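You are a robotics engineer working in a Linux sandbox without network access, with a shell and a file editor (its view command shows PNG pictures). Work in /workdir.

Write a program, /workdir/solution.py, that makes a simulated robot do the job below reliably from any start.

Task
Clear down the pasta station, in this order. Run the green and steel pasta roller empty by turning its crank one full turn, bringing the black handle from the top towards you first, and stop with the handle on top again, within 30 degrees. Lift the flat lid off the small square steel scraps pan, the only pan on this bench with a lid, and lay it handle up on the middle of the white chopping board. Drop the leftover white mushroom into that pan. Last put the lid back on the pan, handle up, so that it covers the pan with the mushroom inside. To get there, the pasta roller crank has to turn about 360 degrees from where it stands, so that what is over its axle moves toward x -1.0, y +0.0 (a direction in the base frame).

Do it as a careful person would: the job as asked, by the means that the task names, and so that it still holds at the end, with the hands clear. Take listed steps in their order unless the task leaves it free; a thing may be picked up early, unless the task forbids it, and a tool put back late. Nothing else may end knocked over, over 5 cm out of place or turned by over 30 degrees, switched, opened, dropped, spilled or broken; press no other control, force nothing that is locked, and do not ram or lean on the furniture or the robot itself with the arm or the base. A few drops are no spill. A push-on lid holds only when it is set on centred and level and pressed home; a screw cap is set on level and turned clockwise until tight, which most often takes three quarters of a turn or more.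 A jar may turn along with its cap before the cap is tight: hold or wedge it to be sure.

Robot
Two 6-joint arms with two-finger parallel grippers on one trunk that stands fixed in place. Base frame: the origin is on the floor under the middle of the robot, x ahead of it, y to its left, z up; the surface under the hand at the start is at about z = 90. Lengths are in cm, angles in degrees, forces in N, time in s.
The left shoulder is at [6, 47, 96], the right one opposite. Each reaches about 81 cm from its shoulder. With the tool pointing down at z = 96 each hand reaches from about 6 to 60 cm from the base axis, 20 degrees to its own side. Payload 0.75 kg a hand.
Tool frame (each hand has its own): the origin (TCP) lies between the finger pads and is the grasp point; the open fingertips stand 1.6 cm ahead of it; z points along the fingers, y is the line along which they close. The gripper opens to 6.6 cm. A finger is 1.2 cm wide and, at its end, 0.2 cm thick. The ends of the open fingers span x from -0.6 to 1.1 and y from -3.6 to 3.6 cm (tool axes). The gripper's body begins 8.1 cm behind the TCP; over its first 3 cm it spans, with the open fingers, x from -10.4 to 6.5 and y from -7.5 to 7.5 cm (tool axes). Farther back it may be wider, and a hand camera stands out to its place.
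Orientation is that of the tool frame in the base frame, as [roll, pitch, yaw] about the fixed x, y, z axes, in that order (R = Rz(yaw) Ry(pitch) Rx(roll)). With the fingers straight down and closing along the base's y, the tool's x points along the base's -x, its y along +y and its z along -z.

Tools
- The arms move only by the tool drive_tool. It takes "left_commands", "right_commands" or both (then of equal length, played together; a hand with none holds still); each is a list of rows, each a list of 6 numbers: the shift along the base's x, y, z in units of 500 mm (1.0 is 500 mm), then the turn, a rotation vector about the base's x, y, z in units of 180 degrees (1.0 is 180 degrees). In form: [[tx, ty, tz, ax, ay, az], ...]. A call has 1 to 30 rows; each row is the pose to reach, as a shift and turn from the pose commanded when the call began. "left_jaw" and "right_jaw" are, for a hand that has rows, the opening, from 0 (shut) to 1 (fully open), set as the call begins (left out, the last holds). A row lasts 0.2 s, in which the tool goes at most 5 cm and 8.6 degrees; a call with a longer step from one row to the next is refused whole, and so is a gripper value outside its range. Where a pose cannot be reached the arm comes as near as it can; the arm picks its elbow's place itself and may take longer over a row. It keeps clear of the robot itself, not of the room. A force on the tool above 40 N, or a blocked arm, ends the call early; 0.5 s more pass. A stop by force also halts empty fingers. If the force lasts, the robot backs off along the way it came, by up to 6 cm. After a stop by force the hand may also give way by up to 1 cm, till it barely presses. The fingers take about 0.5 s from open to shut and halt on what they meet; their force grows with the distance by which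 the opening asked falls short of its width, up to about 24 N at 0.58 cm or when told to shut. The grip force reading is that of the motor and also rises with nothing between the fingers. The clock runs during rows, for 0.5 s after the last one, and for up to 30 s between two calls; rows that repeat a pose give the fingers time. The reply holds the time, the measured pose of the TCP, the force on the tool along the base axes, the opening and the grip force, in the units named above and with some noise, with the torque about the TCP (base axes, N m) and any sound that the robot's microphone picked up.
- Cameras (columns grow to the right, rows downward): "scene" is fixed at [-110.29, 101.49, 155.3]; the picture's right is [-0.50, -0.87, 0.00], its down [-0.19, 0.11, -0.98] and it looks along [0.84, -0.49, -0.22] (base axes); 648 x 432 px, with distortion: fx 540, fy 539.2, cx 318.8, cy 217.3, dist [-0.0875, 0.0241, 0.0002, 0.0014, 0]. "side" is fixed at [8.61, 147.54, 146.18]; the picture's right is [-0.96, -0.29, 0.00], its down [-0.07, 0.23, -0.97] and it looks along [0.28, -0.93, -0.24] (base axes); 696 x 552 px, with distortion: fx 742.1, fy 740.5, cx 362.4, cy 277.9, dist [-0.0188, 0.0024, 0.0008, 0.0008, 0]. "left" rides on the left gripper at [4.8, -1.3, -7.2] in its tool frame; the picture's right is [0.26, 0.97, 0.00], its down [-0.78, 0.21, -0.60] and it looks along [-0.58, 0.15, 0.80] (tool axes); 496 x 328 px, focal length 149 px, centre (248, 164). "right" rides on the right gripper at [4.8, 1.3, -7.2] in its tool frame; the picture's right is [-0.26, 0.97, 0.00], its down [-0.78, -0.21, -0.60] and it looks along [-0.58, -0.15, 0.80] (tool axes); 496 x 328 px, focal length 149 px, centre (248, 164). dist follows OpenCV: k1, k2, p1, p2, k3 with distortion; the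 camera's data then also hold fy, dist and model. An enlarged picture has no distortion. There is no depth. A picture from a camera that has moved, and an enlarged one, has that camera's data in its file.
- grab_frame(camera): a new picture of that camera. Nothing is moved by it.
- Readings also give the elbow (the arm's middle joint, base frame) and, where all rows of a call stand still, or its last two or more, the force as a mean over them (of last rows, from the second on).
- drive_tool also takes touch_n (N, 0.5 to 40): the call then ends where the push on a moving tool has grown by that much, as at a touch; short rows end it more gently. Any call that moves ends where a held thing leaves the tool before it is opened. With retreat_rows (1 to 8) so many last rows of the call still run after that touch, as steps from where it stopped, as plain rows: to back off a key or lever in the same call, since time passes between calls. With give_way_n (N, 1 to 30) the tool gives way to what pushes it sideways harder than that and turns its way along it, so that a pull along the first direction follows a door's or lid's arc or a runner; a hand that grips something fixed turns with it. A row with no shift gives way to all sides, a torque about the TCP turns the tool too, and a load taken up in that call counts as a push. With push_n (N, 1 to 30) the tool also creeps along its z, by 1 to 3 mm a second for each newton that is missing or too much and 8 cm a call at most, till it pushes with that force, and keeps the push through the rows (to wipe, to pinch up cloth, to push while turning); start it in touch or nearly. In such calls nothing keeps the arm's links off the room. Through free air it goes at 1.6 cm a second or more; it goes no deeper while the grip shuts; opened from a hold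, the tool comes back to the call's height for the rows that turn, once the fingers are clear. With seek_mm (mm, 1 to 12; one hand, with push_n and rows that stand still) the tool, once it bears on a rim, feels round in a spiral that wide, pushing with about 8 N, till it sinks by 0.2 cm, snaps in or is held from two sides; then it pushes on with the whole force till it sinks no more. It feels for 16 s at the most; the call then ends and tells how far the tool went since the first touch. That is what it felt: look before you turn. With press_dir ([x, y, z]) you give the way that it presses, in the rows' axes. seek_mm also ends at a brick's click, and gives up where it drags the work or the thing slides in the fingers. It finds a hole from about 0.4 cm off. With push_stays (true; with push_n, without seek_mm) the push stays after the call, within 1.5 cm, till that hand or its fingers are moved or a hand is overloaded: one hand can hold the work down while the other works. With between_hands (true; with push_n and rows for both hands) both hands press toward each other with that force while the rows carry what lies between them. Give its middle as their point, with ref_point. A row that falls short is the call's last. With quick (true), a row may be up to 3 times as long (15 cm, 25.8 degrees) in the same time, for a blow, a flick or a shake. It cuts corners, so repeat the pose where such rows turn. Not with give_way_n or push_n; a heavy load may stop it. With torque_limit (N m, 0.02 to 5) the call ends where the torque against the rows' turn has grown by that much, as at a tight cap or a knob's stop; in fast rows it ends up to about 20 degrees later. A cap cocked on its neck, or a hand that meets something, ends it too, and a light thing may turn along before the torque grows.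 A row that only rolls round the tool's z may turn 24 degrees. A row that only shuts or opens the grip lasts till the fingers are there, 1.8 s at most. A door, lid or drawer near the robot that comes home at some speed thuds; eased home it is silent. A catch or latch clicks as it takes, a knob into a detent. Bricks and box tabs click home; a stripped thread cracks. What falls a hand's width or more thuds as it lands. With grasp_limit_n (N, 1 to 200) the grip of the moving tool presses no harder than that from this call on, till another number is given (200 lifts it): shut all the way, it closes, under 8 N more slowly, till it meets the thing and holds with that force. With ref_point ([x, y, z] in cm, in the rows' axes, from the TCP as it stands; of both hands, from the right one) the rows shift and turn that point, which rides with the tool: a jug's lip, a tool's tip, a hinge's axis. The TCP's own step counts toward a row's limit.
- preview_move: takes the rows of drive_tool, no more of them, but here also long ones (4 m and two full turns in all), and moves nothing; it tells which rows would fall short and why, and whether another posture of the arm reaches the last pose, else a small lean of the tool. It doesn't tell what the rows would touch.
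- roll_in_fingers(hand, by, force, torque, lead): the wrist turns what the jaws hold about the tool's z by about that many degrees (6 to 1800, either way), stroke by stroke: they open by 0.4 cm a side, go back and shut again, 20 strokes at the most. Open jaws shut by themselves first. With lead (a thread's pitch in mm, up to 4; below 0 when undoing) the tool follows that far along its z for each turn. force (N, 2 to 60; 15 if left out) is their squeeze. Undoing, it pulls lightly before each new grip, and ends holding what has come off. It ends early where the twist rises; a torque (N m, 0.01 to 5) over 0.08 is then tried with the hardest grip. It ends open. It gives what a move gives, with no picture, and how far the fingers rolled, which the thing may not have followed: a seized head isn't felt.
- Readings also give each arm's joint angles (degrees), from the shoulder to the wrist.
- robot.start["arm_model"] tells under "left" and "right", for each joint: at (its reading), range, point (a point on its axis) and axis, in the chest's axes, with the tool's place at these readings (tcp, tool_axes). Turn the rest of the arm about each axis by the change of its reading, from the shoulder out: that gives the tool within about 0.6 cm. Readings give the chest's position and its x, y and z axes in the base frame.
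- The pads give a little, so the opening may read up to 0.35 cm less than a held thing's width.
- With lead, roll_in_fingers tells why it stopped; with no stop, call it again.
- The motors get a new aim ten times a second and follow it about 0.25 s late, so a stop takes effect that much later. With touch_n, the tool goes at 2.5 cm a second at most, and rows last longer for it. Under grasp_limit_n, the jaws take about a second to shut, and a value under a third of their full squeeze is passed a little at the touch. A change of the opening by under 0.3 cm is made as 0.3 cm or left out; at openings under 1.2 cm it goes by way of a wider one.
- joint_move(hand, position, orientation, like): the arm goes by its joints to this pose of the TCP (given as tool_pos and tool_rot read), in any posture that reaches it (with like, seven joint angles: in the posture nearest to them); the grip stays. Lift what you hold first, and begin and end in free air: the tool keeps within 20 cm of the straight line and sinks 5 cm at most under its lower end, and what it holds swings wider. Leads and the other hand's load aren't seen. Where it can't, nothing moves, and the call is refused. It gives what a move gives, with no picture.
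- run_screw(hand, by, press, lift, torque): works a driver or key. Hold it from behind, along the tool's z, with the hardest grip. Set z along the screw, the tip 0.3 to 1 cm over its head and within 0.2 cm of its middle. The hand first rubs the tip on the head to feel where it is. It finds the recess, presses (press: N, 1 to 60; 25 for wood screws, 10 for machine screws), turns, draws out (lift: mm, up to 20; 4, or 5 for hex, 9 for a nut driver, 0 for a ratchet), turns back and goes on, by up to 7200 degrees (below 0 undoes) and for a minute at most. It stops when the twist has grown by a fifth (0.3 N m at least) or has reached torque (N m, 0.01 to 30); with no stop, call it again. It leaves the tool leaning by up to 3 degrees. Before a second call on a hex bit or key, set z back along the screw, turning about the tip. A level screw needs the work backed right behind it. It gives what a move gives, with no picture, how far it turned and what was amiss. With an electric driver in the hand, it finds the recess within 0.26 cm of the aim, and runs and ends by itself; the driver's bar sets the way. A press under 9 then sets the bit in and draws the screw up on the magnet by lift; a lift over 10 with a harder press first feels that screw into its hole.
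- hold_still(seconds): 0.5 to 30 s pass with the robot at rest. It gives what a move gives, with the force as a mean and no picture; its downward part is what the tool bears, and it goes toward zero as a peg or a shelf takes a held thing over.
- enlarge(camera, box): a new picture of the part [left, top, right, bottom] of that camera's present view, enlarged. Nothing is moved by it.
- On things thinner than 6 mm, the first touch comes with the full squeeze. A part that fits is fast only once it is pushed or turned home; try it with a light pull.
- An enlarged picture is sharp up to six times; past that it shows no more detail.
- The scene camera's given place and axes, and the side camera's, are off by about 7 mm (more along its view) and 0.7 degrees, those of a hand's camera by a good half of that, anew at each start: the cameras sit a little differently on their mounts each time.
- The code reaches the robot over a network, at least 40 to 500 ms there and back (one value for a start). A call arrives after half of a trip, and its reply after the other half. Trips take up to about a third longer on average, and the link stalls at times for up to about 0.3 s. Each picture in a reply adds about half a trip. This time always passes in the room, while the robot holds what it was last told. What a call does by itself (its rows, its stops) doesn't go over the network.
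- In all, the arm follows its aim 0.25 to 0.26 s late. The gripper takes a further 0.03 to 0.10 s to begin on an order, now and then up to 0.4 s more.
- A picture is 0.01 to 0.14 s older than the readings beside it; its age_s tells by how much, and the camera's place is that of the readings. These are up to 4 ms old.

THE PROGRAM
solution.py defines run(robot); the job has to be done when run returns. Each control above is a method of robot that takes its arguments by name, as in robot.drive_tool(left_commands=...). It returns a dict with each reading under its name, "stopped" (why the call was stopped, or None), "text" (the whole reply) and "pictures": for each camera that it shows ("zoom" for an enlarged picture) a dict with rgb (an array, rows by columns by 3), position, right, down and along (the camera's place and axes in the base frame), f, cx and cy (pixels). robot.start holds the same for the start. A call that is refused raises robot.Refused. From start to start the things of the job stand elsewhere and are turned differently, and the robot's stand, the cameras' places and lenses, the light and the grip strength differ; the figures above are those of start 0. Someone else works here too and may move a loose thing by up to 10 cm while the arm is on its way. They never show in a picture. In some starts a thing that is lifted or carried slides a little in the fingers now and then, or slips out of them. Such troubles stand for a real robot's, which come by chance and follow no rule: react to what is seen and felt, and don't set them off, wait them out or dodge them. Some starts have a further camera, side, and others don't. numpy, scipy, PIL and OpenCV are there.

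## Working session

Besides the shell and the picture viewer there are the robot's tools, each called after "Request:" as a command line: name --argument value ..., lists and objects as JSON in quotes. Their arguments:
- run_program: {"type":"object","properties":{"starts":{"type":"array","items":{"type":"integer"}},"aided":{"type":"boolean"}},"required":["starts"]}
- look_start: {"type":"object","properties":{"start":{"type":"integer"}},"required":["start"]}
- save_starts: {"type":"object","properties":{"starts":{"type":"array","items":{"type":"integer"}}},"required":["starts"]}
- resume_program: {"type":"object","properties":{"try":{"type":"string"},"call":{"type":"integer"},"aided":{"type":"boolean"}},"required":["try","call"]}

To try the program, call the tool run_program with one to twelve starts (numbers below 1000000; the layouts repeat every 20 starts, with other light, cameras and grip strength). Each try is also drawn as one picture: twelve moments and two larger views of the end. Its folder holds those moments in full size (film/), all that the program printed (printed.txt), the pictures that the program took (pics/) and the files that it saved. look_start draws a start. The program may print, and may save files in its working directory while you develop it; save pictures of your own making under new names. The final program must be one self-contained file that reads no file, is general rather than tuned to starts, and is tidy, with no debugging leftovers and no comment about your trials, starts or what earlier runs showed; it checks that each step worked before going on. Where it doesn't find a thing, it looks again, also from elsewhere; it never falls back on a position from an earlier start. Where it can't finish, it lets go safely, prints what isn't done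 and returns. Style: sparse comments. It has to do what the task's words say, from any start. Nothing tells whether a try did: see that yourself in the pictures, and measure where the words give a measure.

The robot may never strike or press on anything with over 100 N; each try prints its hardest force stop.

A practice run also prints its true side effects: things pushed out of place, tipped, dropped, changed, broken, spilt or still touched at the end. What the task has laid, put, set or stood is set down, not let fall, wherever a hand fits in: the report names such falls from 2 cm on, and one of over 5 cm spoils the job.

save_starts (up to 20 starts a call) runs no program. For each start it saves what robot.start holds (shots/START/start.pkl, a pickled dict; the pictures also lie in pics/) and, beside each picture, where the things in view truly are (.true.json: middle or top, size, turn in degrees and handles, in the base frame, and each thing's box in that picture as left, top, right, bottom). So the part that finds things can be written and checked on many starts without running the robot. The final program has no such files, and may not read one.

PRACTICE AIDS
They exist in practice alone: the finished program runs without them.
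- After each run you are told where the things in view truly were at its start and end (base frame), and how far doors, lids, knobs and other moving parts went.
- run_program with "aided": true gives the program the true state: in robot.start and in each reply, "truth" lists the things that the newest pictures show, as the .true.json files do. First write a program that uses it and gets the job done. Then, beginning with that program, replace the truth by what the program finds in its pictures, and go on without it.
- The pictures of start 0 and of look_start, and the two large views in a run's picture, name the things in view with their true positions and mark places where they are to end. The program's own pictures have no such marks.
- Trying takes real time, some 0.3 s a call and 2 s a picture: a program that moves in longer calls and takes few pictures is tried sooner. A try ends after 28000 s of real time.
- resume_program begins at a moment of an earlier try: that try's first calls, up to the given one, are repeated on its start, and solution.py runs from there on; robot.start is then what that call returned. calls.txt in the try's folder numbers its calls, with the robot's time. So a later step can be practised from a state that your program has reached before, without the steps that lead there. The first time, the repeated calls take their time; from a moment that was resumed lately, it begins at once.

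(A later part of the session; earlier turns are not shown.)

```bash
cd /workdir && ls src dev runs | head -120 && cat src/mk.sh && cat src/a_base.py src/b_view.py src/c_things.py
```

```text
dev:
calib.py
data.py
e1.py
e2.py
e3.py
e4.py
lg.py
lib0.py
models.py
p1.py
sag.py
sag2.py
sag3.py
showlog.py
t1.py
t2.py
t3.py
t4.py
t5.py
t6.py
tcp.pkl
tcp.py
tcp2.py
tcp3.py
tcp4.py
tcp5.py
vis.py

runs:
002_start2
003_start2
004_start2
005_start9
006_start1
006_start10
006_start13
006_start14
006_start17
006_start18
006_start4
006_start7
007_start2
007_start4
008_start2
008_start4
008_start5
009_start2
009_start4
010_start13
010_start4
010_start5
011_start2
011_start4
012_start0
012_start1
012_start4
013_start0
013_start13
013_start18
014_start0
014_start13
014_start14
014_start15
014_start17
014_start19
014_start3
014_start8

src:
a_base.py
b_view.py
c_things.py
d_arm.py
e_job.py
mk.sh
t_crank.py
t_fric.py
t_log.py
t_sag.py
t_tcp.py
t_truth.py
#!/bin/bash
cd /workdir/src; cat a_base.py b_view.py c_things.py d_arm.py e_job.py "$@" > ../solution.py; python3 -m py_compile ../solution.py
import cv2
import numpy as np
from scipy.spatial.transform import Rotation

# A pose is [x, y, z, yaw, roll, pitch]; a tool pose with no turn has the fingers straight down.
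BENCH = 90.0
BOARD_TOP = BENCH + 1.2
PAN_TOP = BENCH + 6.5
LID_THICKNESS, LID_BAR = 0.3, 2.35
CRANK_RADIUS, CRANK_HEIGHT = 9.4, 11.5
FINGERTIP, FULL_OPENING = 1.6, 6.6
UP = np.array([0.0, 0.0, 1.0])
DOWN = np.diag([-1.0, 1.0, -1.0])
HAND_CAMERA = {"left": np.array([4.8, -1.3, -7.2]), "right": np.array([4.8, 1.3, -7.2])}
BINS = 12


class Stuck(Exception):
    """The job cannot go on."""


def unit(v):
    return v / (np.linalg.norm(v, axis=-1, keepdims=True) + 1e-9)


def grid(*ranges):
    return np.stack(np.meshgrid(*ranges, indexing="ij"), -1).reshape(-1, len(ranges)).astype(float)


def attitude(poses):
    angles = np.asarray(poses, float)[..., 3:]
    turns = Rotation.from_euler("zxy", angles.reshape(-1, 3), degrees=True)
    return turns.as_matrix().reshape(angles.shape + (3,))


def pose_of(position, axes):
    angles = Rotation.from_matrix(axes.reshape(-1, 3, 3)).as_euler("zxy", degrees=True)
    return np.concatenate([position, angles.reshape(position.shape)], -1)


def carried(poses, points):
    """Points given in the frame of each pose, in the base frame."""
    return points @ np.swapaxes(attitude(poses), -1, -2) + poses[..., None, :3]


def compose(frame, local):
    axes, local = attitude(frame), np.asarray(local, float)
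    return pose_of(frame[..., :3] + (axes @ local[..., :3, None])[..., 0], axes @ attitude(local))


def relative(frame, pose):
    axes = attitude(frame).T
    return pose_of(axes @ (pose[:3] - frame[:3]), axes @ attitude(pose))


def raised(poses, height):
    return poses + np.array([0, 0, height, 0, 0, 0])


def backed(poses, distance):
    return compose(poses, [0, 0, distance, 0, 0, 0])


def apart(a, b):
    return np.linalg.norm(a[..., :2] - b[..., :2], axis=-1)


def path(poses, step=3.0, turn=6.0):
    """The way on from the first pose through the others, in small steps."""
    parts = []
    for a, b in zip(poses, poses[1:]):
        count = int(max(np.linalg.norm(b[:3] - a[:3]) / step, np.abs(b[3:] - a[3:]).sum() / turn)) + 1
        parts.append(np.linspace(a, b, count + 1)[1:])
    return np.vstack(parts)


def wrapped(angle, period):
    return (angle + period / 2) % period - period / 2


def finger_mask(rays, origin, width):
    """Which rays (tool axes) from the hand's camera meet a finger."""
    hit = np.zeros(rays.shape[:-1], bool)
    for reach in np.arange(1.0, 12.0, 0.25):
        x, y, z = np.moveaxis(origin + reach * rays, -1, 0)
        half = np.interp(z, [-4.7, 1.9], [2.8, 0.75])
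        inner, outer = np.interp(z, [-4.7, 1.9], [0.3, -0.25]), np.interp(z, [-4.7, 1.9], [2.7, 0.45])
        side = np.abs(y) - width / 2
        hit |= (z < 1.9) & (np.abs(x) < half) & (side > inner) & (side < outer)
    return hit


class View:
    """A picture with its camera; `axes` holds right, down and along as columns."""

    def __init__(self, picture):
        self.rgb = picture["rgb"]
        self.f, self.centre = picture["f"], np.array([picture["cx"], picture["cy"]]) - 0.5
        self.position = np.array(picture["position"], float)
        self.axes = np.column_stack([picture[k] for k in ("right", "down", "along")])
        self.size = np.array(self.rgb.shape[1::-1])
        if "dist" in picture:
            lens = np.array([[self.f, 0, self.centre[0]], [0, self.f, self.centre[1]], [0, 0, 1]])
            self.rgb = cv2.undistort(self.rgb, lens, np.array(picture["dist"], float))
        self.clear = np.ones(self.rgb.shape[:2], np.float32)
        self.cache = {}

    def hide_fingers(self, origin, tool_axes, width):
        pixels = np.stack(np.meshgrid(*(np.arange(1.5, n, 4) for n in self.size)), -1)
        hit = finger_mask(self.rays(pixels) @ tool_axes, origin, width)
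        self.clear = cv2.resize(1 - hit.astype(np.float32), tuple(self.size))

    def rays(self, pixels):
        xy = (np.asarray(pixels, float) - self.centre) / self.f
        return unit(np.concatenate([xy, np.ones_like(xy[..., :1])], -1) @ self.axes.T)

    def project(self, points):
        local = (points - self.position) @ self.axes
        pixels = self.centre + self.f * local[..., :2] / np.maximum(local[..., 2:], 1e-3)
        return np.clip(pixels, -9999, 9999)

    def edges(self, channel, slack):
        """How much each pixel looks like an edge in each direction, to within `slack` pixels."""
        if (channel, slack) not in self.cache:
            if slack:
                disc = cv2.getStructuringElement(cv2.MORPH_ELLIPSE, (2 * slack + 1,) * 2)
                maps = [cv2.GaussianBlur(cv2.dilate(m, disc), (0, 0), 0.5 + slack / 2)
                        for m in np.split(self.edges(channel, 0), BINS)]
                maps = [m * self.clear + 0.3 * (1 - self.clear) for m in maps]
            else:
                maps = edge_maps(channel(self.rgb.astype(np.float32)))
                maps = [m * self.clear + 0.15 * (1 - self.clear) for m in maps]
            self.cache[channel, slack] = np.vstack(maps)
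        return self.cache[channel, slack]

    def sees(self, pixels):
        u, v = np.moveaxis(np.clip(pixels, 0, self.size - 1).astype(int), -1, 0)
        return ((pixels > 2) & (pixels < self.size - 3)).all(-1) & (self.clear[v, u] > 0.5)

    def lines(self):
        """The straight edges: their planes' normals, their middles' rays and their angles' spreads."""
        gray = (255 * (self.rgb.mean(2) / 255) ** 0.7).astype(np.uint8)
        gray = cv2.resize(gray, None, fx=2, fy=2, interpolation=cv2.INTER_CUBIC)
        found = cv2.createLineSegmentDetector(scale=0.6, quant=1.0).detect(gray)[0]
        ends = np.zeros((0, 2, 2)) if found is None else found.reshape(-1, 2, 2) / 2 - 0.25
        length = np.linalg.norm(ends[:, 0] - ends[:, 1], axis=1)
        u, v = np.clip(ends.mean(1), 0, self.size - 1).astype(int).T
        keep = (length > 12) & (self.clear[v, u] > 0.5)
        a, b = self.rays(ends[keep, 0]), self.rays(ends[keep, 1])
        return unit(np.cross(a, b)), unit(a + b), 0.004 + 0.45 / length[keep]


def misfit(lines, directions):
    normal, middle, _ = lines
    return normal @ directions / np.sqrt(1.02 - (middle @ directions) ** 2)


def line_support(lines, directions, slack):
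    spread = lines[2]
    off = np.abs(misfit(lines, directions)).min(-1) / np.hypot(spread, slack)
    return (np.exp(-0.5 * off ** 2) / spread).sum(-1)


def room_axes(view):
    """The room's axes; a turn within the fixed camera's own error counts as none."""
    yaws = np.arange(-45, 45, 0.1)
    frames = attitude(grid(0, 0, 0, yaws, 0, 0))
    best = np.argmax(line_support(view.lines(), frames, 0.008))
    return frames[best] if abs(yaws[best]) > 2 else np.eye(3)


def true_up(view, room):
    """The turn that brings the picture's straight edges in line with the room."""
    lines = view.lines()
    steps = np.radians(np.arange(-9, 9.1, 1.5))
    tries = grid(steps, steps, steps)
    support = line_support(lines, Rotation.from_rotvec(tries).as_matrix() @ room, 0.015)
    guess = tries[np.argmax(support * (1 - 4 * (tries ** 2).sum(1)))]
    normal, middle, spread = lines
    for slack in np.geomspace(0.015, 0.002, 10):
        directions = Rotation.from_rotvec(guess).as_matrix() @ room
        offs = misfit(lines, directions)
        nearest = np.abs(offs).argmin(1)
        off, along = offs[np.arange(len(offs)), nearest], directions.T[nearest]
        slope = np.cross(along, normal) / np.sqrt(1.02 - (middle * along).sum(1) ** 2)[:, None]
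        weight = np.exp(-0.25 * off ** 2 / (spread ** 2 + slack ** 2)) / spread ** 2
        firmness = slope.T @ (weight[:, None] * slope) + np.eye(3) / 0.05 ** 2
        guess = guess - np.linalg.solve(firmness, slope.T @ (weight * off) + guess / 0.05 ** 2)
    return Rotation.from_rotvec(-guess).as_matrix(), np.degrees(np.linalg.eigvalsh(firmness)[0] ** -0.5)


def brightness(rgb):
    return 16 * np.sqrt(rgb.mean(2) + 10)


def greenness(rgb):
    red, green, blue = np.moveaxis(cv2.GaussianBlur(rgb, (0, 0), 0.8), -1, 0)
    return 100 * np.clip(((green + blue) / 2 - red) / (green + 20), 0.12, 0.35) * (green > 0.9 * blue)


def edge_maps(image):
    x, y = np.meshgrid(np.arange(-9, 10), np.arange(-9, 10))
    steps = []
    for angle in np.arange(BINS) * np.pi / BINS:
        along, across = x * np.cos(angle) + y * np.sin(angle), y * np.cos(angle) - x * np.sin(angle)
        kernel = across * np.exp(-0.5 * (along / 3.5) ** 2 - 0.5 * (across / 1.1) ** 2)
        steps.append(np.abs(cv2.filter2D(image, -1, kernel / np.abs(kernel).sum(), borderType=cv2.BORDER_REPLICATE)))
    strongest = np.max(steps, 0)
    usual = cv2.GaussianBlur(strongest, (0, 0), 5) + 0.5 * np.percentile(strongest, 30) + 0.05
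    return [np.tanh(np.maximum(step / usual - 0.6, 0)) for step in steps]


class Shape:
    """Edges (ends, radius, channel, weight) and the solid blocks (low and high corners) that hide them."""

    def __init__(self, edges, blocks=()):
        self.edges, self.blocks = edges, blocks

    def outline(self, spacing, eye=None):
        """Points, tangents, channels and weights of the edges; with an eye, only those that show from it."""
        parts = []
        for a, b, radius, channel, weight in self.edges:
            a, b = np.array(a, float), np.array(b, float)
            length = np.linalg.norm(b - a)
            count = max(1, round(length * weight / spacing))
            points = a + (b - a) * (np.arange(count)[:, None] + 0.5) / count
            tangent = np.tile((b - a) / length, (count, 1))
            sides = [0]
            if radius and eye is not None:
                sides = [s * radius * unit(np.cross(tangent, points - eye)) for s in (1, -1)]
            parts += [(points + side, tangent, np.full(count, channel)) for side in sides]
        points, tangents, channels = (np.concatenate(column) for column in zip(*parts))
        keep = np.ones(len(points), bool)
        start = np.where(channels == greenness, -np.inf, 0)  # green shows no edge in front of green
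        for low, high in self.blocks if eye is not None else ():
            crossing = (np.array([low, high])[:, None] - points) / (eye - points + 1e-9)
            keep &= np.maximum(crossing.min(0).max(1), start) > crossing.max(0).min(1)
        return points[keep], tangents[keep], channels[keep]


def evidence(view, outline, poses, slack):
    """The edge strength at each outline point for each pose [x, y, z, yaw, roll, pitch]."""
    points, tangents, channels = outline
    axes = (view.axes.T @ attitude(poses)).astype(np.float32)
    shift = ((poses[:, :3] - view.position) @ view.axes).astype(np.float32)
    x, y, z = (axes @ points.T.astype(np.float32) + shift[:, :, None]).transpose(1, 0, 2)
    dx, dy, dz = (axes @ tangents.T.astype(np.float32)).transpose(1, 0, 2)
    z = np.maximum(z, 0.1)
    u, v = x / z * view.f + view.centre[0], y / z * view.f + view.centre[1]
    layer = np.rint(np.arctan2(dy * z - y * dz, dx * z - x * dz) * (BINS / np.pi)) % BINS
    inside = (u > 1) & (u < view.size[0] - 2) & (v > 1) & (v < view.size[1] - 2)
    u, v = u.astype(np.float32), (v + layer * view.size[1]).astype(np.float32)
    strength = np.zeros(u.shape, np.float32)
    for channel in set(channels):
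        part = channels == channel
        strength[:, part] = cv2.remap(view.edges(channel, slack), u[:, part].copy(), v[:, part].copy(),
                                      cv2.INTER_LINEAR)
    return np.where(inside, strength, 0.3 if slack else 0.15)


def refine(view, shape, pose, spread, anchor, stiffness, slacks=(5, 2, 0), tries=300):
    """Climbs to the best fit near `pose`; `stiffness` says how far each part may stray from `anchor`."""
    dice = np.random.default_rng(0)
    pose, cover = np.array(pose, float), np.diag(np.square(spread))
    for slack in slacks:
        eye = attitude(pose).T @ (view.position - pose[:3])
        outline = shape.outline(0.9 if slack else 0.45, eye)
        for _ in range(4 if slack else 9):
            poses = dice.multivariate_normal(pose, cover, tries)
            merit = evidence(view, outline, poses, slack).mean(1)
            merit -= 0.01 * np.square((poses - anchor) / stiffness).sum(1)
            best = poses[np.argsort(merit)[-tries // 8:]]
            cover = 0.3 * cover + 0.7 * (best - pose).T @ (best - pose) / len(best)
            pose = best.mean(0)
    seen = view.sees(view.project(outline[0] @ attitude(pose).T + pose[:3]))
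    strength = evidence(view, outline, pose[None], 0)[0]
    return pose, strength[seen].sum() / max(seen.sum(), 1), seen.mean()


def edges(corners, radius=0.0, channel=brightness, weight=1):
    return [(a, b, radius, channel, weight) for a, b in zip(corners, corners[1:])]


def rectangle(half_x, half_y, z, x=0.0, y=0.0):
    return [(x + i * half_x, y + j * half_y, z) for i, j in ((1, 1), (-1, 1), (-1, -1), (1, -1), (1, 1))]


def finger_edges(side):
    return (edges([(-1.42, side * 4.8, 1.5), (-0.78, side * 3.49, -1.6)], weight=3)
            + edges([(1.55, side * 3.58, 2.5), (0.17, side * 3.21, -1.6)], weight=3)
            + edges([(-0.78, side * 3.49, -1.6), (-0.78, side * 3.21, -1.6), (0.17, side * 3.21, -1.6)], weight=8))


FINGERS = Shape(finger_edges(1) + finger_edges(-1))
```

```bash
cd /workdir && cat src/d_arm.py
```

```text
def gripper_hull(width):
    """Points on the gripper's skin, in the frame of a tool pose."""
    points = [grid([-3.3, 3.3], np.linspace(-7.5, 7.5, 5), [-8.1, -10.5]), grid(6.5, [-3, 0, 3], [-7.2, -9.5]),
              grid([-5.5, -10.8], [-2.5, 2.5], [-10.5, -15]), grid([-3, 3], [-3, 3], [-15, -20])]
    for z, half, thick in ((1.6, 0.6, 0.2), (-0.5, 1.3, 1.0), (-2.6, 2.0, 1.7), (-4.7, 2.7, 2.5)):
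        points.append(grid([-half, half], [-width / 2 - thick, width / 2 + thick], z))
    return np.vstack(points) @ DOWN


def clearance(poses, hull, boxes):
    """The least gap between the hull at each pose and the boxes (pose, low corner, high corner)."""
    points, gaps = carried(poses, hull), []
    for pose, low, high in boxes:
        local = (points - pose[:3]) @ attitude(pose)
        beyond = np.maximum(low - local, local - high)
        gaps.append((np.linalg.norm(np.maximum(beyond, 0), axis=-1) + np.minimum(beyond.max(-1), 0)).min(-1))
    return np.min(gaps, 0)


class Arm:
    """One arm with its camera. Its joints' zero errors are learnt from the room's edges in the pictures."""

    LINK, HAND = 30.3, 20.0
    ALONG = np.array([[0.0, 0.0, 1.0], [0.0, 1.0, 0.0], [-1.0, 0.0, 0.0]])

    def __init__(self, robot, side, room):
        self.robot, self.side, self.room = robot, side, room
        self.shoulder = np.array([6.0, 47.0 if side == "left" else -47.0, 96.0])
        self.zeros, self.doubt = np.zeros(6), np.diag([1.2, 0.5, 0.6, 3.0, 3.0, 3.0]) ** 2
        self.mount, self.open_frames = DOWN @ HAND_CAMERA[side], []
        self.trim = np.zeros(6)
        self.reading = robot.start
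        self.sent = self.aim = self.measured()

    def measured(self):
        turn = Rotation.from_euler("xyz", self.reading[self.side + "_tool_rot"], degrees=True)
        return pose_of(np.array(self.reading[self.side + "_tool_pos"], float), turn.as_matrix() @ DOWN)

    @property
    def pose(self):
        return self.skewed(self.measured(), self.zeros)

    @property
    def width(self):
        return self.reading[self.side + "_width"]

    def joints(self, poses):
        """The angles of waist, shoulder, elbow, forearm, wrist and hand that reach the poses."""
        axes = attitude(poses).reshape(-1, 3, 3)
        wrist = poses[..., :3].reshape(-1, 3) + self.HAND * axes[..., 2] - self.shoulder
        stretch = np.linalg.norm(wrist, axis=1)
        waist, rise = np.arctan2(wrist[:, 1], wrist[:, 0]), np.arcsin(wrist[:, 2] / stretch)
        bend = np.arccos(np.minimum(stretch / (2 * self.LINK), 1))
        forearm = Rotation.from_euler("ZY", np.c_[waist, bend - rise])
        hand = (forearm.inv() * Rotation.from_matrix(axes @ self.ALONG)).as_euler("XYX")
        return np.degrees(np.c_[waist, rise + bend, -2 * bend, hand]).reshape(poses.shape)

    def reached(self, angles):
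        q = np.radians(angles).reshape(-1, 6)
        upper = Rotation.from_euler("ZY", q[:, :2] * [1, -1])
        forearm = upper * Rotation.from_euler("Y", -q[:, 2:3])
        axes = (forearm * Rotation.from_euler("XYX", q[:, 3:])).as_matrix() @ self.ALONG.T
        wrist = self.shoulder + self.LINK * (upper.apply([1, 0, 0]) + forearm.apply([1, 0, 0]))
        return pose_of(wrist - self.HAND * axes[..., 2], axes).reshape(angles.shape)

    def skewed(self, poses, zeros):
        """The poses with the joints off by `zeros`; the readings are right for a hand that points down."""
        usual = np.array([46, 0.6 * self.shoulder[1], 100, -0.5 * self.shoulder[1], 0, 0])
        shift = (self.reached(self.joints(usual) + zeros) - usual) * [1, 1, 1, 0, 0, 0]
        return self.reached(self.joints(poses) + zeros) - shift

    def leeway(self, poses):
        """Roughly how many cm each pose lies within the range where the arm works well."""
        stretch = np.linalg.norm(backed(poses, self.HAND)[..., :3] - self.shoulder, axis=-1)
        forearm, wrist, hand = np.abs(np.moveaxis(self.joints(poses), -1, 0)[3:])
        return np.min([58 - stretch, stretch - 22, (124 - wrist) / 2, (wrist - 12) / 2, (140 - forearm) / 4,
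                       (165 - hand) / 4, (165 - np.abs(poses[..., 3])) / 4], 0)

    def commands(self, poses):
        """What to command so that the soft, sticking joints do pass through the poses."""
        at = self.joints(self.measured() + self.trim)
        lead, aims = self.joints(self.sent) - at, []
        for goal in self.joints(self.skewed(poses, -self.zeros) + self.trim):
            lever = self.LINK * np.cos(np.radians([goal[1], goal[1] + goal[2]])).sum()
            rising = [0.2, 0.057 * lever - 0.44, 0.8, 0.2, 0.2, 0.2]
            falling = [-0.2, 0.021 * lever - 1.08, -0.1, -0.2, -0.2, -0.2]
            lead = np.clip(lead + np.where(np.abs(goal - at) > 0.1, 40 * (goal - at), 0), falling, rising)
            at = np.where(np.abs(goal - at) > 0.1, goal, at)
            aims.append(goal + lead)
        return path(np.vstack([self.sent, self.reached(np.array(aims))]), 4.5, 8.0)

    def send(self, poses, **options):
        turns = Rotation.from_matrix(attitude(poses) @ attitude(self.sent).T).as_rotvec()
        rows = np.hstack([(poses[:, :3] - self.sent[:3]) / 50, turns / np.pi])
        self.reading = self.robot.drive_tool(**{self.side + "_commands": rows.tolist()}, **options)
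        self.sent = poses[-1]
        if self.reading["stopped"]:
            self.sent, self.aim, self.trim = self.measured(), self.pose, np.zeros(6)
        return not self.reading["stopped"]

    def follow(self, *goals, step=3.0):
        """Drives through the goals; False if the robot stopped short."""
        poses = self.commands(path(np.vstack([self.aim, *goals]), step))
        self.aim = np.vstack(goals)[-1]
        return all(self.send(part) for part in np.array_split(np.vstack([poses, poses[-1]]), len(poses) // 25 + 1))

    def settle(self, goal, step=1.0):
        """Moves to the goal and trims away what the joints still miss."""
        free = self.follow(goal, step=step)
        for _ in range(3):
            miss = goal[:3] - self.pose[:3]
            if not free or np.linalg.norm(miss) < 0.25:
                break
            self.trim[:3] = np.clip(self.trim[:3] + 0.7 * miss, -1, 1)
            free = self.follow(goal)
        return free

    def jaws(self, width, force=200):
        self.send(np.array([self.sent] * 3), grasp_limit_n=force, **{self.side + "_jaw": width / FULL_OPENING})

    def travel(self, goal, boxes):
        """Goes to the goal by the lowest way that keeps clear of the boxes."""
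        if np.allclose(goal, self.aim):
            return
        self.trim = np.zeros(6)
        ends, hull, routes = np.array([self.aim, goal]), gripper_hull(FULL_OPENING), []
        needed = min(3, clearance(ends, hull, boxes).min())
        for rise in (0, 5, 10, 16, 24):
            tops = ends + rise * np.c_[UP + 0.6 * unit(self.shoulder - ends[:, :3]), np.zeros((2, 3))]
            route = path([ends[0], *tops, ends[1]])
            routes.append((min(clearance(route, hull, boxes).min() - needed, self.leeway(route).min(), -0.1), route))
        if not self.follow(max(routes, key=lambda route: route[0])[1]):
            raise Stuck(f"the {self.side} arm is blocked")

    def look(self):
        """A picture from the hand's camera, with the camera's true place and axes."""
        picture = self.robot.grab_frame(camera=self.side)["pictures"][self.side]
        fix, spread = true_up(self.placed(picture), self.room)
        surprise = Rotation.from_matrix(fix).as_rotvec(degrees=True)
        nudged = attitude(self.reached(self.joints(self.measured()) + np.eye(6))) @ attitude(self.measured()).T
        axes = Rotation.from_matrix(nudged).as_rotvec(degrees=True).T
        cover = axes @ self.doubt @ axes.T + np.eye(3) * (0.3 + spread) ** 2
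        if surprise @ np.linalg.solve(cover, surprise) < 20:
            gain = self.doubt @ axes.T @ np.linalg.inv(cover)
            self.zeros = self.zeros + gain @ surprise
            self.doubt = self.doubt - gain @ axes @ self.doubt + np.eye(6) * 0.05 ** 2
        if self.width > FULL_OPENING - 0.15 and len(self.open_frames) < 10:
            self.open_frames.append(np.sqrt(picture["rgb"].astype(np.float32)))
            self.find_mount(View({**picture, "rgb": np.mean(self.open_frames, 0) ** 2}))
        return self.placed(picture)

    def find_mount(self, view):
        """Places the camera on the hand by the fingertips, which alone stay sharp in the mean of its pictures."""
        view.axes, view.position = attitude(self.measured()).T @ view.axes, DOWN @ HAND_CAMERA[self.side]
        spread = np.array([0.3, 0.3, 0.4, 0.2, 0.2, 0.2])
        fingers, _, _ = refine(view, FINGERS, np.zeros(6), spread, np.zeros(6), spread, (3, 1, 0))
        self.mount = view.position - fingers[:3]

    def closer(self, view, point, radius):
        """The part of the view round a point, enlarged."""
        half = np.clip(view.f * radius / np.linalg.norm(point - view.position) / view.size[0], 0.1, 0.5) * view.size
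        middle = np.clip(view.project(point), half, view.size - half)
        box = np.r_[middle - half, middle + half].tolist()
        return self.placed(self.robot.enlarge(camera=self.side, box=box)["pictures"]["zoom"])

    def placed(self, picture):
        view, read, true = View(picture), self.measured(), self.pose
        view.hide_fingers(DOWN @ self.mount, attitude(read) @ DOWN, self.width)
        view.axes = attitude(true) @ attitude(read).T @ view.axes
        view.position = carried(true, self.mount)[0]
        return view
```

```bash
cd /workdir && cat src/e_job.py src/t_log.py src/t_truth.py
```

```text
# The room that each thing takes, as boxes in its own frame.
EXTENTS = {
    "roller": [([-6.5, -1.5, -12], [14, 23, 5.6]), ([13, -40, -12], [50, 0, 30])],
    "crank": [([-1.1, -8.5, 8.3], [1.1, 0, 10.5]), ([-0.7, -1.9, 0], [0.7, 0, 10])],
    "pan": [([-8, -7.3, -7], [8, 7.3, 0])],
    "lid": [([-8.7, -8, -0.3], [8.7, 8, 0]), ([-2.9, -0.4, 0], [2.9, 0.4, 2.8])],
    "board": [([-13, -18, -1.2], [13, 18, 0])],
    "mushroom": [([-2.3, -2.3, 0], [2.3, 2.3, 3.1])],
}
PAN_WALLS = [([-8, -7.3, -7], [-6.6, 7.3, 0]), ([6.6, -7.3, -7], [8, 7.3, 0]),
             ([-8, -7.3, -7], [8, -5.9, 0]), ([-8, 5.9, -7], [8, 7.3, 0])]
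# Places to look from: x, y, z, heading, lean. The first is where the hand waits.
LOOKOUTS = {
    "left": [(22, 34, 122, -10, 35), (26, 26, 120, -20, 18), (30, 48, 122, -10, 25), (40, 30, 122, -60, 20)],
    "right": [(24, -27, 122, 25, 35), (32, -17, 122, 35, 25), (30, -20, 122, 0, 15)],
}
CARRY_HEIGHT = PAN_TOP + 2.5


def level(height):
    return np.zeros(6), [-200, -200, 0], [200, 200, height]


def leaning(x, y, z, heading, lean):
    return compose(np.array([x, y, z, heading, 0, 0], float), [0, 0, 0, 0, 0, -lean])


def lid_holds():
    """The ways to hold the lid's handle, as tool poses in the lid's frame, and how awkward each is."""
    roll, lean = grid(np.arange(-30, 31, 10), np.arange(10, 56, 9)).T
    axes = Rotation.from_euler("XY", np.c_[roll, -lean], degrees=True).as_matrix()
    holds = backed(pose_of(np.tile([0, 0, LID_BAR], (len(axes), 1)), axes), FINGERTIP - 1.3)
    fits = clearance(raised(holds, 50), gripper_hull(3.0), [level(50)]) > 0.4
    return holds[fits], (np.abs(roll) / 14 + np.abs(lean - 30) / 25)[fits]


class Job:
    def __init__(self, robot):
        room = room_axes(View(robot.start["pictures"]["scene"]))
        self.arms = self.left, self.right = Arm(robot, "left", room), Arm(robot, "right", room)
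        self.at = {}

    def boxes(self, *left_out):
        return [level(BENCH - 1)] + [(pose, *box) for name, pose in self.at.items() if name not in left_out
                                     for box in EXTENTS[name]]

    def other(self, arm):
        return self.right if arm is self.left else self.left

    def wait(self, arm):
        arm.travel(leaning(*LOOKOUTS[arm.side][0]), self.boxes())

    def bring(self, arm, goal):
        """Takes one hand to the goal, with the other out of its way."""
        self.wait(self.other(arm))
        arm.travel(goal, self.boxes())

    def sight(self, arm, name):
        """Looks for a thing from where the hand is, and notes its place if it shows."""
        pose = spot(arm, name, self.at)
        if pose is not None:
            self.at[name] = pose
        return pose is not None

    def find(self, name, first):
        for arm in (first, self.other(first)):
            for lookout in LOOKOUTS[arm.side]:
                self.bring(arm, leaning(*lookout))
                if self.sight(arm, name):
                    return
        raise Stuck(f"the {name} is nowhere to be seen")

    def approach(self, name, plan, distances):
        """Closes in on a thing, looking again on the way; plan() gives the arm and its grip."""
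        for _ in range(5):
            arm, grip = plan()
            planned = self.at[name]
            hold = relative(planned, grip)
            for distance in distances:
                goal = backed(compose(self.at[name], hold), distance)
                if distance == distances[0]:
                    self.bring(arm, goal)
                else:
                    arm.settle(goal, 2.0)
                if not self.sight(arm, name):
                    self.find(name, arm)
                    break
                if np.abs((self.at[name] - planned) / [2.5, 2.5, 1.5, 20, 12, 12]).max() > 1:
                    break
            else:
                return arm, hold
        raise Stuck(f"the {name} does not stay in sight")

    def survey(self):
        self.wait(self.left)
        for name in ("roller", "lid", "mushroom"):
            self.find(name, self.left)
        self.find("board", self.right)
        self.at["crank"] = self.at["roller"]
        self.at["pan"] = raised(self.at["lid"], -LID_THICKNESS)

    def crank_stroke(self, angle):
        """The best next stroke. The handle does not spin, so the hand turns along with it."""
        options = grid(np.arange(-10, 80, 5), np.minimum([25, 35, 45, 55, 65], 360 - angle),
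                       [1, 0.75, 0.5], [12, 20], [1.2, 2.0])
        lean, arc, share, side, depth = options.T
        progress = np.linspace(0, 1, 9)[:, None]
        turned, leans = np.radians(angle + progress * arc), lean + progress * arc * share
        poses = compose(self.at["roller"], np.stack(np.broadcast_arrays(
            -CRANK_RADIUS * np.sin(turned), -6.8, CRANK_RADIUS * np.cos(turned), -90, side, -leans), -1))
        poses[..., :3] += attitude(poses)[..., 2] * (FINGERTIP - depth)[:, None]
        hull = gripper_hull(2.6)
        gap = np.minimum(clearance(poses, hull, self.boxes("crank")),
                         clearance(poses, hull[hull[:, 2] > 4], [level(BENCH + 3)])).min(0)
        leeway = self.left.leeway(poses).min(0)
        merit = 4 * np.minimum(gap, 1.2) + 1.5 * np.minimum(leeway, 1.5) + 0.4 * np.minimum(leeway, 6)
        merit += arc / 30 - arc * (1 - share) / 25 + depth + side / 200 - np.maximum(leans[-1] - 85, 0) / 5
        best = np.argmax(merit - np.abs(leans[4] - 45) / 100)
        return poses[:, best], depth[best]

    def see_crank(self, near):
        """The crank's angle, as seen from just off its handle."""
        self.bring(self.left, backed(self.crank_stroke(min(near, 359))[0][0], 12))
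        angle = crank_angle(self.left, self.at["roller"], near)
        if angle is None:
            raise Stuck("the crank's handle is nowhere to be seen")
        self.at["crank"] = compose(self.at["roller"], [0, 0, 0, 0, 0, -angle])
        return angle

    def turn_crank(self):
        arm, angle = self.left, 0.0
        self.approach("roller", lambda: (arm, self.crank_stroke(0.0)[0][0]), (14, 7))
        for _ in range(30):
            stroke, depth = self.crank_stroke(angle)
            way, boxes = path([arm.aim, stroke[0]]), self.boxes("crank")
            arm.jaws(max([3.4] + [w for w in (4.5, 5.5) if clearance(way, gripper_hull(w), boxes).min() > 1.2]))
            arm.settle(stroke[0], 2.0)
            arm.jaws(0)
            if arm.width > 1.3:
                arm.follow(stroke)
            held = arm.width > 1.3
            if held:
                x, _, z = relative(self.at["roller"], backed(arm.pose, depth - FINGERTIP))[:3]
                angle += wrapped(np.degrees(np.arctan2(-x, z)) - angle, 360)
                self.at["crank"] = compose(self.at["roller"], [0, 0, 0, 0, 0, -angle])
                arm.follow(arm.pose)
            if not held or angle > 352:
                arm.jaws(4.5)
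                arm.follow(backed(arm.aim, 8))
                arm.jaws(FULL_OPENING)
                angle = self.see_crank(angle)
                if abs(angle - 360) < 15:
                    return
        raise Stuck("the crank does not come round")

    def lid_route(self, goals):
        """The arm, hold, and the lid's start and end for the next carry towards one of the goals.

        Where no arm reaches both ends with ease, the lid changes hands on the board."""
        holds, awkward = lid_holds()
        rests = compose(self.at["board"], grid([-4, 0], [-11, -8, -5, 5, 8, 11], LID_THICKNESS, range(0, 180, 15), 0, 0))
        rim = grid([-8.7, -4, 0, 4, 8.7], [-8, -4, 0, 4, 8], 2)
        rests = rests[clearance(rests, rim, self.boxes("lid", "board")[1:]) > 3]
        places = np.vstack([self.at["lid"], rests, goals])
        both_ways = np.array([places, compose(places, [0, 0, 0, 180, 0, 0])])
        grips = compose(both_ways[:, :, None], holds)
        lifted = grips + (CARRY_HEIGHT - places[:, 2])[:, None, None] * np.r_[UP, 0, 0, 0]
        cramped = np.minimum(clearance(grips, gripper_hull(3.0), self.boxes("lid", "board", "mushroom")[1:]) - 1.2, 0)
        leeway = np.array([np.minimum(arm.leeway(grips), arm.leeway(lifted)) for arm in self.arms])
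        ease = np.minimum(leeway, 6) + 2 * np.minimum(leeway, 1) + 4 * cramped - awkward
        best = ease.max(1)
        first = np.minimum(best[:, :1], best)
        onward = np.minimum(best[:, :, None], best[:, None, -len(goals):]).max((0, 2, 3)) - 3.0
        onward[0], onward[-len(goals):] = -np.inf, np.inf
        first = np.minimum(first, onward[:, None] + 0.01 * first) - 0.002 * apart(places, goals[0])[:, None]
        side, end, hold = np.unravel_index(first.argmax(), first.shape)
        if leeway[side, :, [0, end], hold].max(1).min() < -1.5:
            raise Stuck("the lid is out of reach")
        start, finish = (both_ways[ease[side, :, place, hold].argmax(), place] for place in (0, end))
        return self.arms[side], holds[hold], start, finish

    def plan_lid(self, goals):
        arm, hold, self.at["lid"], self.lid_end = self.lid_route(goals)
        return arm, compose(self.at["lid"], hold)

    def move_lid(self, goals):
        """Carries the lid one leg of its way; returns the arm that did it."""
        arm, hold = self.approach("lid", lambda: self.plan_lid(goals), (13, 5))
        start, end = self.at["lid"], self.lid_end
        onto_pan = end[2] > PAN_TOP
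        if onto_pan:
            watcher = self.other(arm)
            before = spot(watcher, "pan", self.at)
        arm.jaws(3.2)
        arm.settle(compose(start, hold))
        arm.jaws(0)
        over_start, over_end = start * [1, 1, 0, 1, 0, 0], end * [1, 1, 0, 1, 0, 0]
        over_start[2] = over_end[2] = max(start[2], end[2]) + 2.2
        if arm.width > 0.25 and arm.follow(compose(over_start, hold), step=1.0) and arm.width > 0.25:
            arm.follow(compose(path([over_start, over_end], 2.0, 4.0), hold))
            hold = held_lid(arm, hold) if arm.width > 0.25 else hold
            if onto_pan:
                spot(watcher, "pan", self.at)
            if arm.width > 0.25:
                arm.settle(compose(raised(end, 1.2), hold))
                arm.follow(compose(raised(end, -0.2), hold), step=0.5)
            self.at["lid"] = end
        arm.jaws(3.2)
        arm.follow(raised(backed(arm.aim, 2), 2), backed(arm.aim, 13))
        arm.jaws(FULL_OPENING)
        if not self.sight(arm, "lid"):
            self.find("lid", arm)
        return arm

    def lid_to_board(self):
        for _ in range(7):
            middle = compose(self.at["board"], grid(0, 0, LID_THICKNESS, range(0, 180, 15), 0, 0))
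            arm = self.move_lid(middle)
            if apart(self.at["lid"], middle[0]) < 4:
                self.find("board", arm)
                if apart(self.at["lid"], self.at["board"]) < 2:
                    return
        raise Stuck("the lid does not come to lie on the middle of the board")

    def plan_mushroom(self):
        headings = compose(self.at["mushroom"], grid(0, 0, 0.5, range(-180, 180, 15), 0, 0))
        leans = grid(0, 0, 0, 0, 0, [20, 0, -10, -20, -30, -40])
        grips = backed(compose(headings[:, None], leans), FINGERTIP)
        way = np.array([backed(grips, distance) for distance in (0, 4, 10)])
        gap = clearance(way, gripper_hull(FULL_OPENING), self.boxes("mushroom", "board")[1:]).min(0)
        merits = np.array([np.minimum(arm.leeway(way).min(0), 6) + 3 * np.minimum(gap, 2.5) for arm in self.arms])
        merits -= np.abs(leans[:, 5] + 20) / 15 + np.abs(self.left.joints(grips)[..., 5]) / 90
        side, heading, lean = np.unravel_index(merits.argmax(), merits.shape)
        return self.arms[side], grips[heading, lean]

    def drop_pose(self, arm):
        """The lowest easy pose in the pan for a hand with the mushroom."""
        options = grid(0, 0, np.arange(-3.5, 2.1, 0.5), range(-165, 165, 15), range(-30, 31, 15), range(-45, 1, 15))
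        poses = compose(self.at["pan"] * [1, 1, 1, 0, 0, 0], options)
        walls = [(self.at["pan"], *wall) for wall in PAN_WALLS] + self.boxes("pan", "mushroom", "board")
        gap = clearance(poses, gripper_hull(5.6), walls)
        leeway = np.minimum(arm.leeway(poses), arm.leeway(raised(poses, 7)))
        merit = 4 * np.minimum(gap, 1.5) + np.minimum(leeway, 4) + np.minimum(leeway, 1) - options[:, 2]
        return poses[np.argmax(merit - np.abs(poses - arm.aim)[:, 3:].sum(1) / 80)]

    def mushroom_to_pan(self):
        for _ in range(6):
            arm, hold = self.approach("mushroom", self.plan_mushroom, (13, 6))
            arm.settle(backed(compose(self.at["mushroom"], hold), 1.5))
            arm.settle(compose(self.at["mushroom"], hold))
            arm.jaws(0, force=6)
            if arm.width > 2 and self.lower_into_pan(arm):
                return
            arm.jaws(FULL_OPENING)
            arm.follow(raised(arm.aim, 8))
            self.find("mushroom", arm)
        raise Stuck("the mushroom does not get into the pan")

    def lower_into_pan(self, arm):
        lifted = np.r_[arm.aim[:2], PAN_TOP + 5, arm.aim[3:]]
        arm.follow(lifted, step=1.5)
        for _ in range(3):
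            if arm.width < 2:
                return False
            drop, planned = self.drop_pose(arm), self.at["pan"]
            arm.follow(np.r_[drop[:2], PAN_TOP + 6, drop[3:]], step=2.0)
            if self.sight(arm, "pan") and apart(planned, self.at["pan"]) < 3:
                break
        if arm.width < 2:
            return False
        arm.settle(self.drop_pose(arm), 1.5)
        arm.jaws(min(arm.width + 1.4, FULL_OPENING))
        arm.follow(np.r_[arm.aim[:2], PAN_TOP + 6, arm.aim[3:]], step=1.5)
        arm.jaws(FULL_OPENING)
        self.at["mushroom"] = raised(self.at["pan"], BENCH - PAN_TOP)
        self.inspect(arm, "pan", 16, 15)
        return self.sight(arm, "mushroom") and apart(self.at["mushroom"], self.at["pan"]) < 7

    def inspect(self, arm, name, distance, lean):
        x, y, z = self.at[name][:3]
        heading = np.degrees(np.arctan2(y - arm.shoulder[1], x - arm.shoulder[0]))
        views = np.array([backed(leaning(x, y, z, heading, lean + more), distance) for more in range(0, 36, 5)])
        self.bring(arm, views[np.minimum(arm.leeway(views), 1).argmax()])
        return self.sight(arm, name)

    def lid_to_pan(self):
        for _ in range(7):
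            arm = self.move_lid(raised(self.at["pan"], LID_THICKNESS)[None])
            if apart(self.at["lid"], self.at["pan"]) < 1:
                return
        raise Stuck("the lid does not come to cover the pan")

    def stand_clear(self):
        for arm in self.arms:
            arm.jaws(FULL_OPENING)
            self.wait(arm)


def run(robot):
    job = Job(robot)
    steps = [("look over the bench", job.survey), ("turn the crank", job.turn_crank),
             ("lay the lid on the board", job.lid_to_board), ("put the mushroom in the pan", job.mushroom_to_pan),
             ("cover the pan", job.lid_to_pan), ("stand clear", job.stand_clear)]
    for done, (_, step) in enumerate(steps):
        try:
            step()
        except (Stuck, robot.Refused) as trouble:
            print(f"Not done: {'; '.join(name for name, _ in steps[done:-1])} ({trouble}).")
            return


# ---- dev: logging
import pickle, time
VERBOSE=False; LOG=[]; TRUTH={}; MOVES=[]
NAMES={'roller':'pasta roller crank','lid':'sixth-size lid','pan':'sixth-size pan','board':'white prep board','mushroom':'mushroom'}
def true_pose(name):
    t=TRUTH.get(NAMES[name])
    if t is None: return None
    if name=='roller': return np.r_[t['pivot'],0,0,0]
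    z={'lid':t['foot_top_z'][0]+.3,'pan':t['foot_top_z'][1],'board':t['foot_top_z'][1],'mushroom':t['foot_top_z'][0]}[name]
    return np.r_[t['centre'][:2],z,0 if name=='mushroom' else wrapped(t['yaw']-90*(name=='board'),180),0,0]
class Spy:
    def __init__(s,r): s.r=r; s.start=r.start; s.Refused=r.Refused; s.note(r.start)
    def note(s,r):
        for t in r.get('truth') or []:
            old=TRUTH.get(t['name'])
            if old and (VERBOSE or t['name']!='mushroom' or max(t['centre'][2],old['centre'][2])<92) and t['name'] in('mushroom','sixth-size pan','white prep board') and np.abs(np.subtract(old['centre'],t['centre'])).max()>.7: print('  *',t['name'][-8:],old['centre'],'>',t['centre'])
            TRUTH[t['name']]=t
        if r.get('stopped'): print('  STOP',r.get('clock'),r['stopped'][:90])
        if 'heard' in r.get('text','') or 'sound' in r.get('text',''): print('  SOUND',[l for l in r['text'].split('\n') if 'heard' in l or 'sound' in l])
        return r
    def __getattr__(s,k): return lambda **kw: s.note(getattr(s.r,k)(**kw))
def keep(tag,arm,views,at,**more):
    LOG.append(dict(tag=tag,side=arm.side,views=[{**v.__dict__,'cache':{},'clear':(v.clear*255).astype(np.uint8)} for v in views],tool=arm.pose,width=arm.width,at=dict(at),true={n:true_pose(n) for n in NAMES},raw={n:TRUTH.get(k) for n,k in NAMES.items()},clock=arm.reading['clock'],**more))
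_run=run
def run(robot):
    try: _run(Spy(robot))
    finally: pickle.dump(LOG,open('log.pkl','wb'))
_route=Job.lid_route
def lid_route(self,goals):
    t=time.time(); r=_route(self,goals); a=r[0]
    if VERBOSE: print('route',a.side,r[1][3:].round(),r[2].round(1)[:4],r[3].round(1)[:4],'lee %.1f %.1f'%(a.leeway(compose(r[2],r[1])),a.leeway(compose(r[3],r[1]))),'%.1fs'%(time.time()-t)); return r
Job.lid_route=lid_route
# ---- dev: truth in place of the finders
SIZE={'roller':16,'lid':15,'pan':15,'board':26,'mushroom':7}
def spot(arm,name,at):
    v=arm.look(); p=true_pose(name)
    if p is None: return None
    z=arm.closer(v,p[:3]+([0,6,2] if name=='roller' else 0),SIZE[name]); keep(name,arm,[v,z],at); p=true_pose(name)
    if name in at and name!='mushroom': p[3]=at[name][3]+wrapped(p[3]-at[name][3],180)
    return p
def crank_angle(arm,roller,near):
    v=arm.look(); keep('crank',arm,[v],{'roller':roller}); print('crank',round(near),TRUTH['pasta roller crank']['now']); return TRUTH['pasta roller crank']['now']
def held_lid(arm,hold):
    v=arm.look(); keep('held',arm,[v],{},hold=hold); t=TRUTH['sixth-size lid']; print('held',arm.width,(np.array(t['centre'])-compose(arm.pose,relative(hold,np.zeros(6)))[:3]-[0,0,1.3]).round(1),t['tilt'],(arm.mount-DOWN@HAND_CAMERA[arm.side]).round(2),arm.zeros.round(1)); return hold
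```

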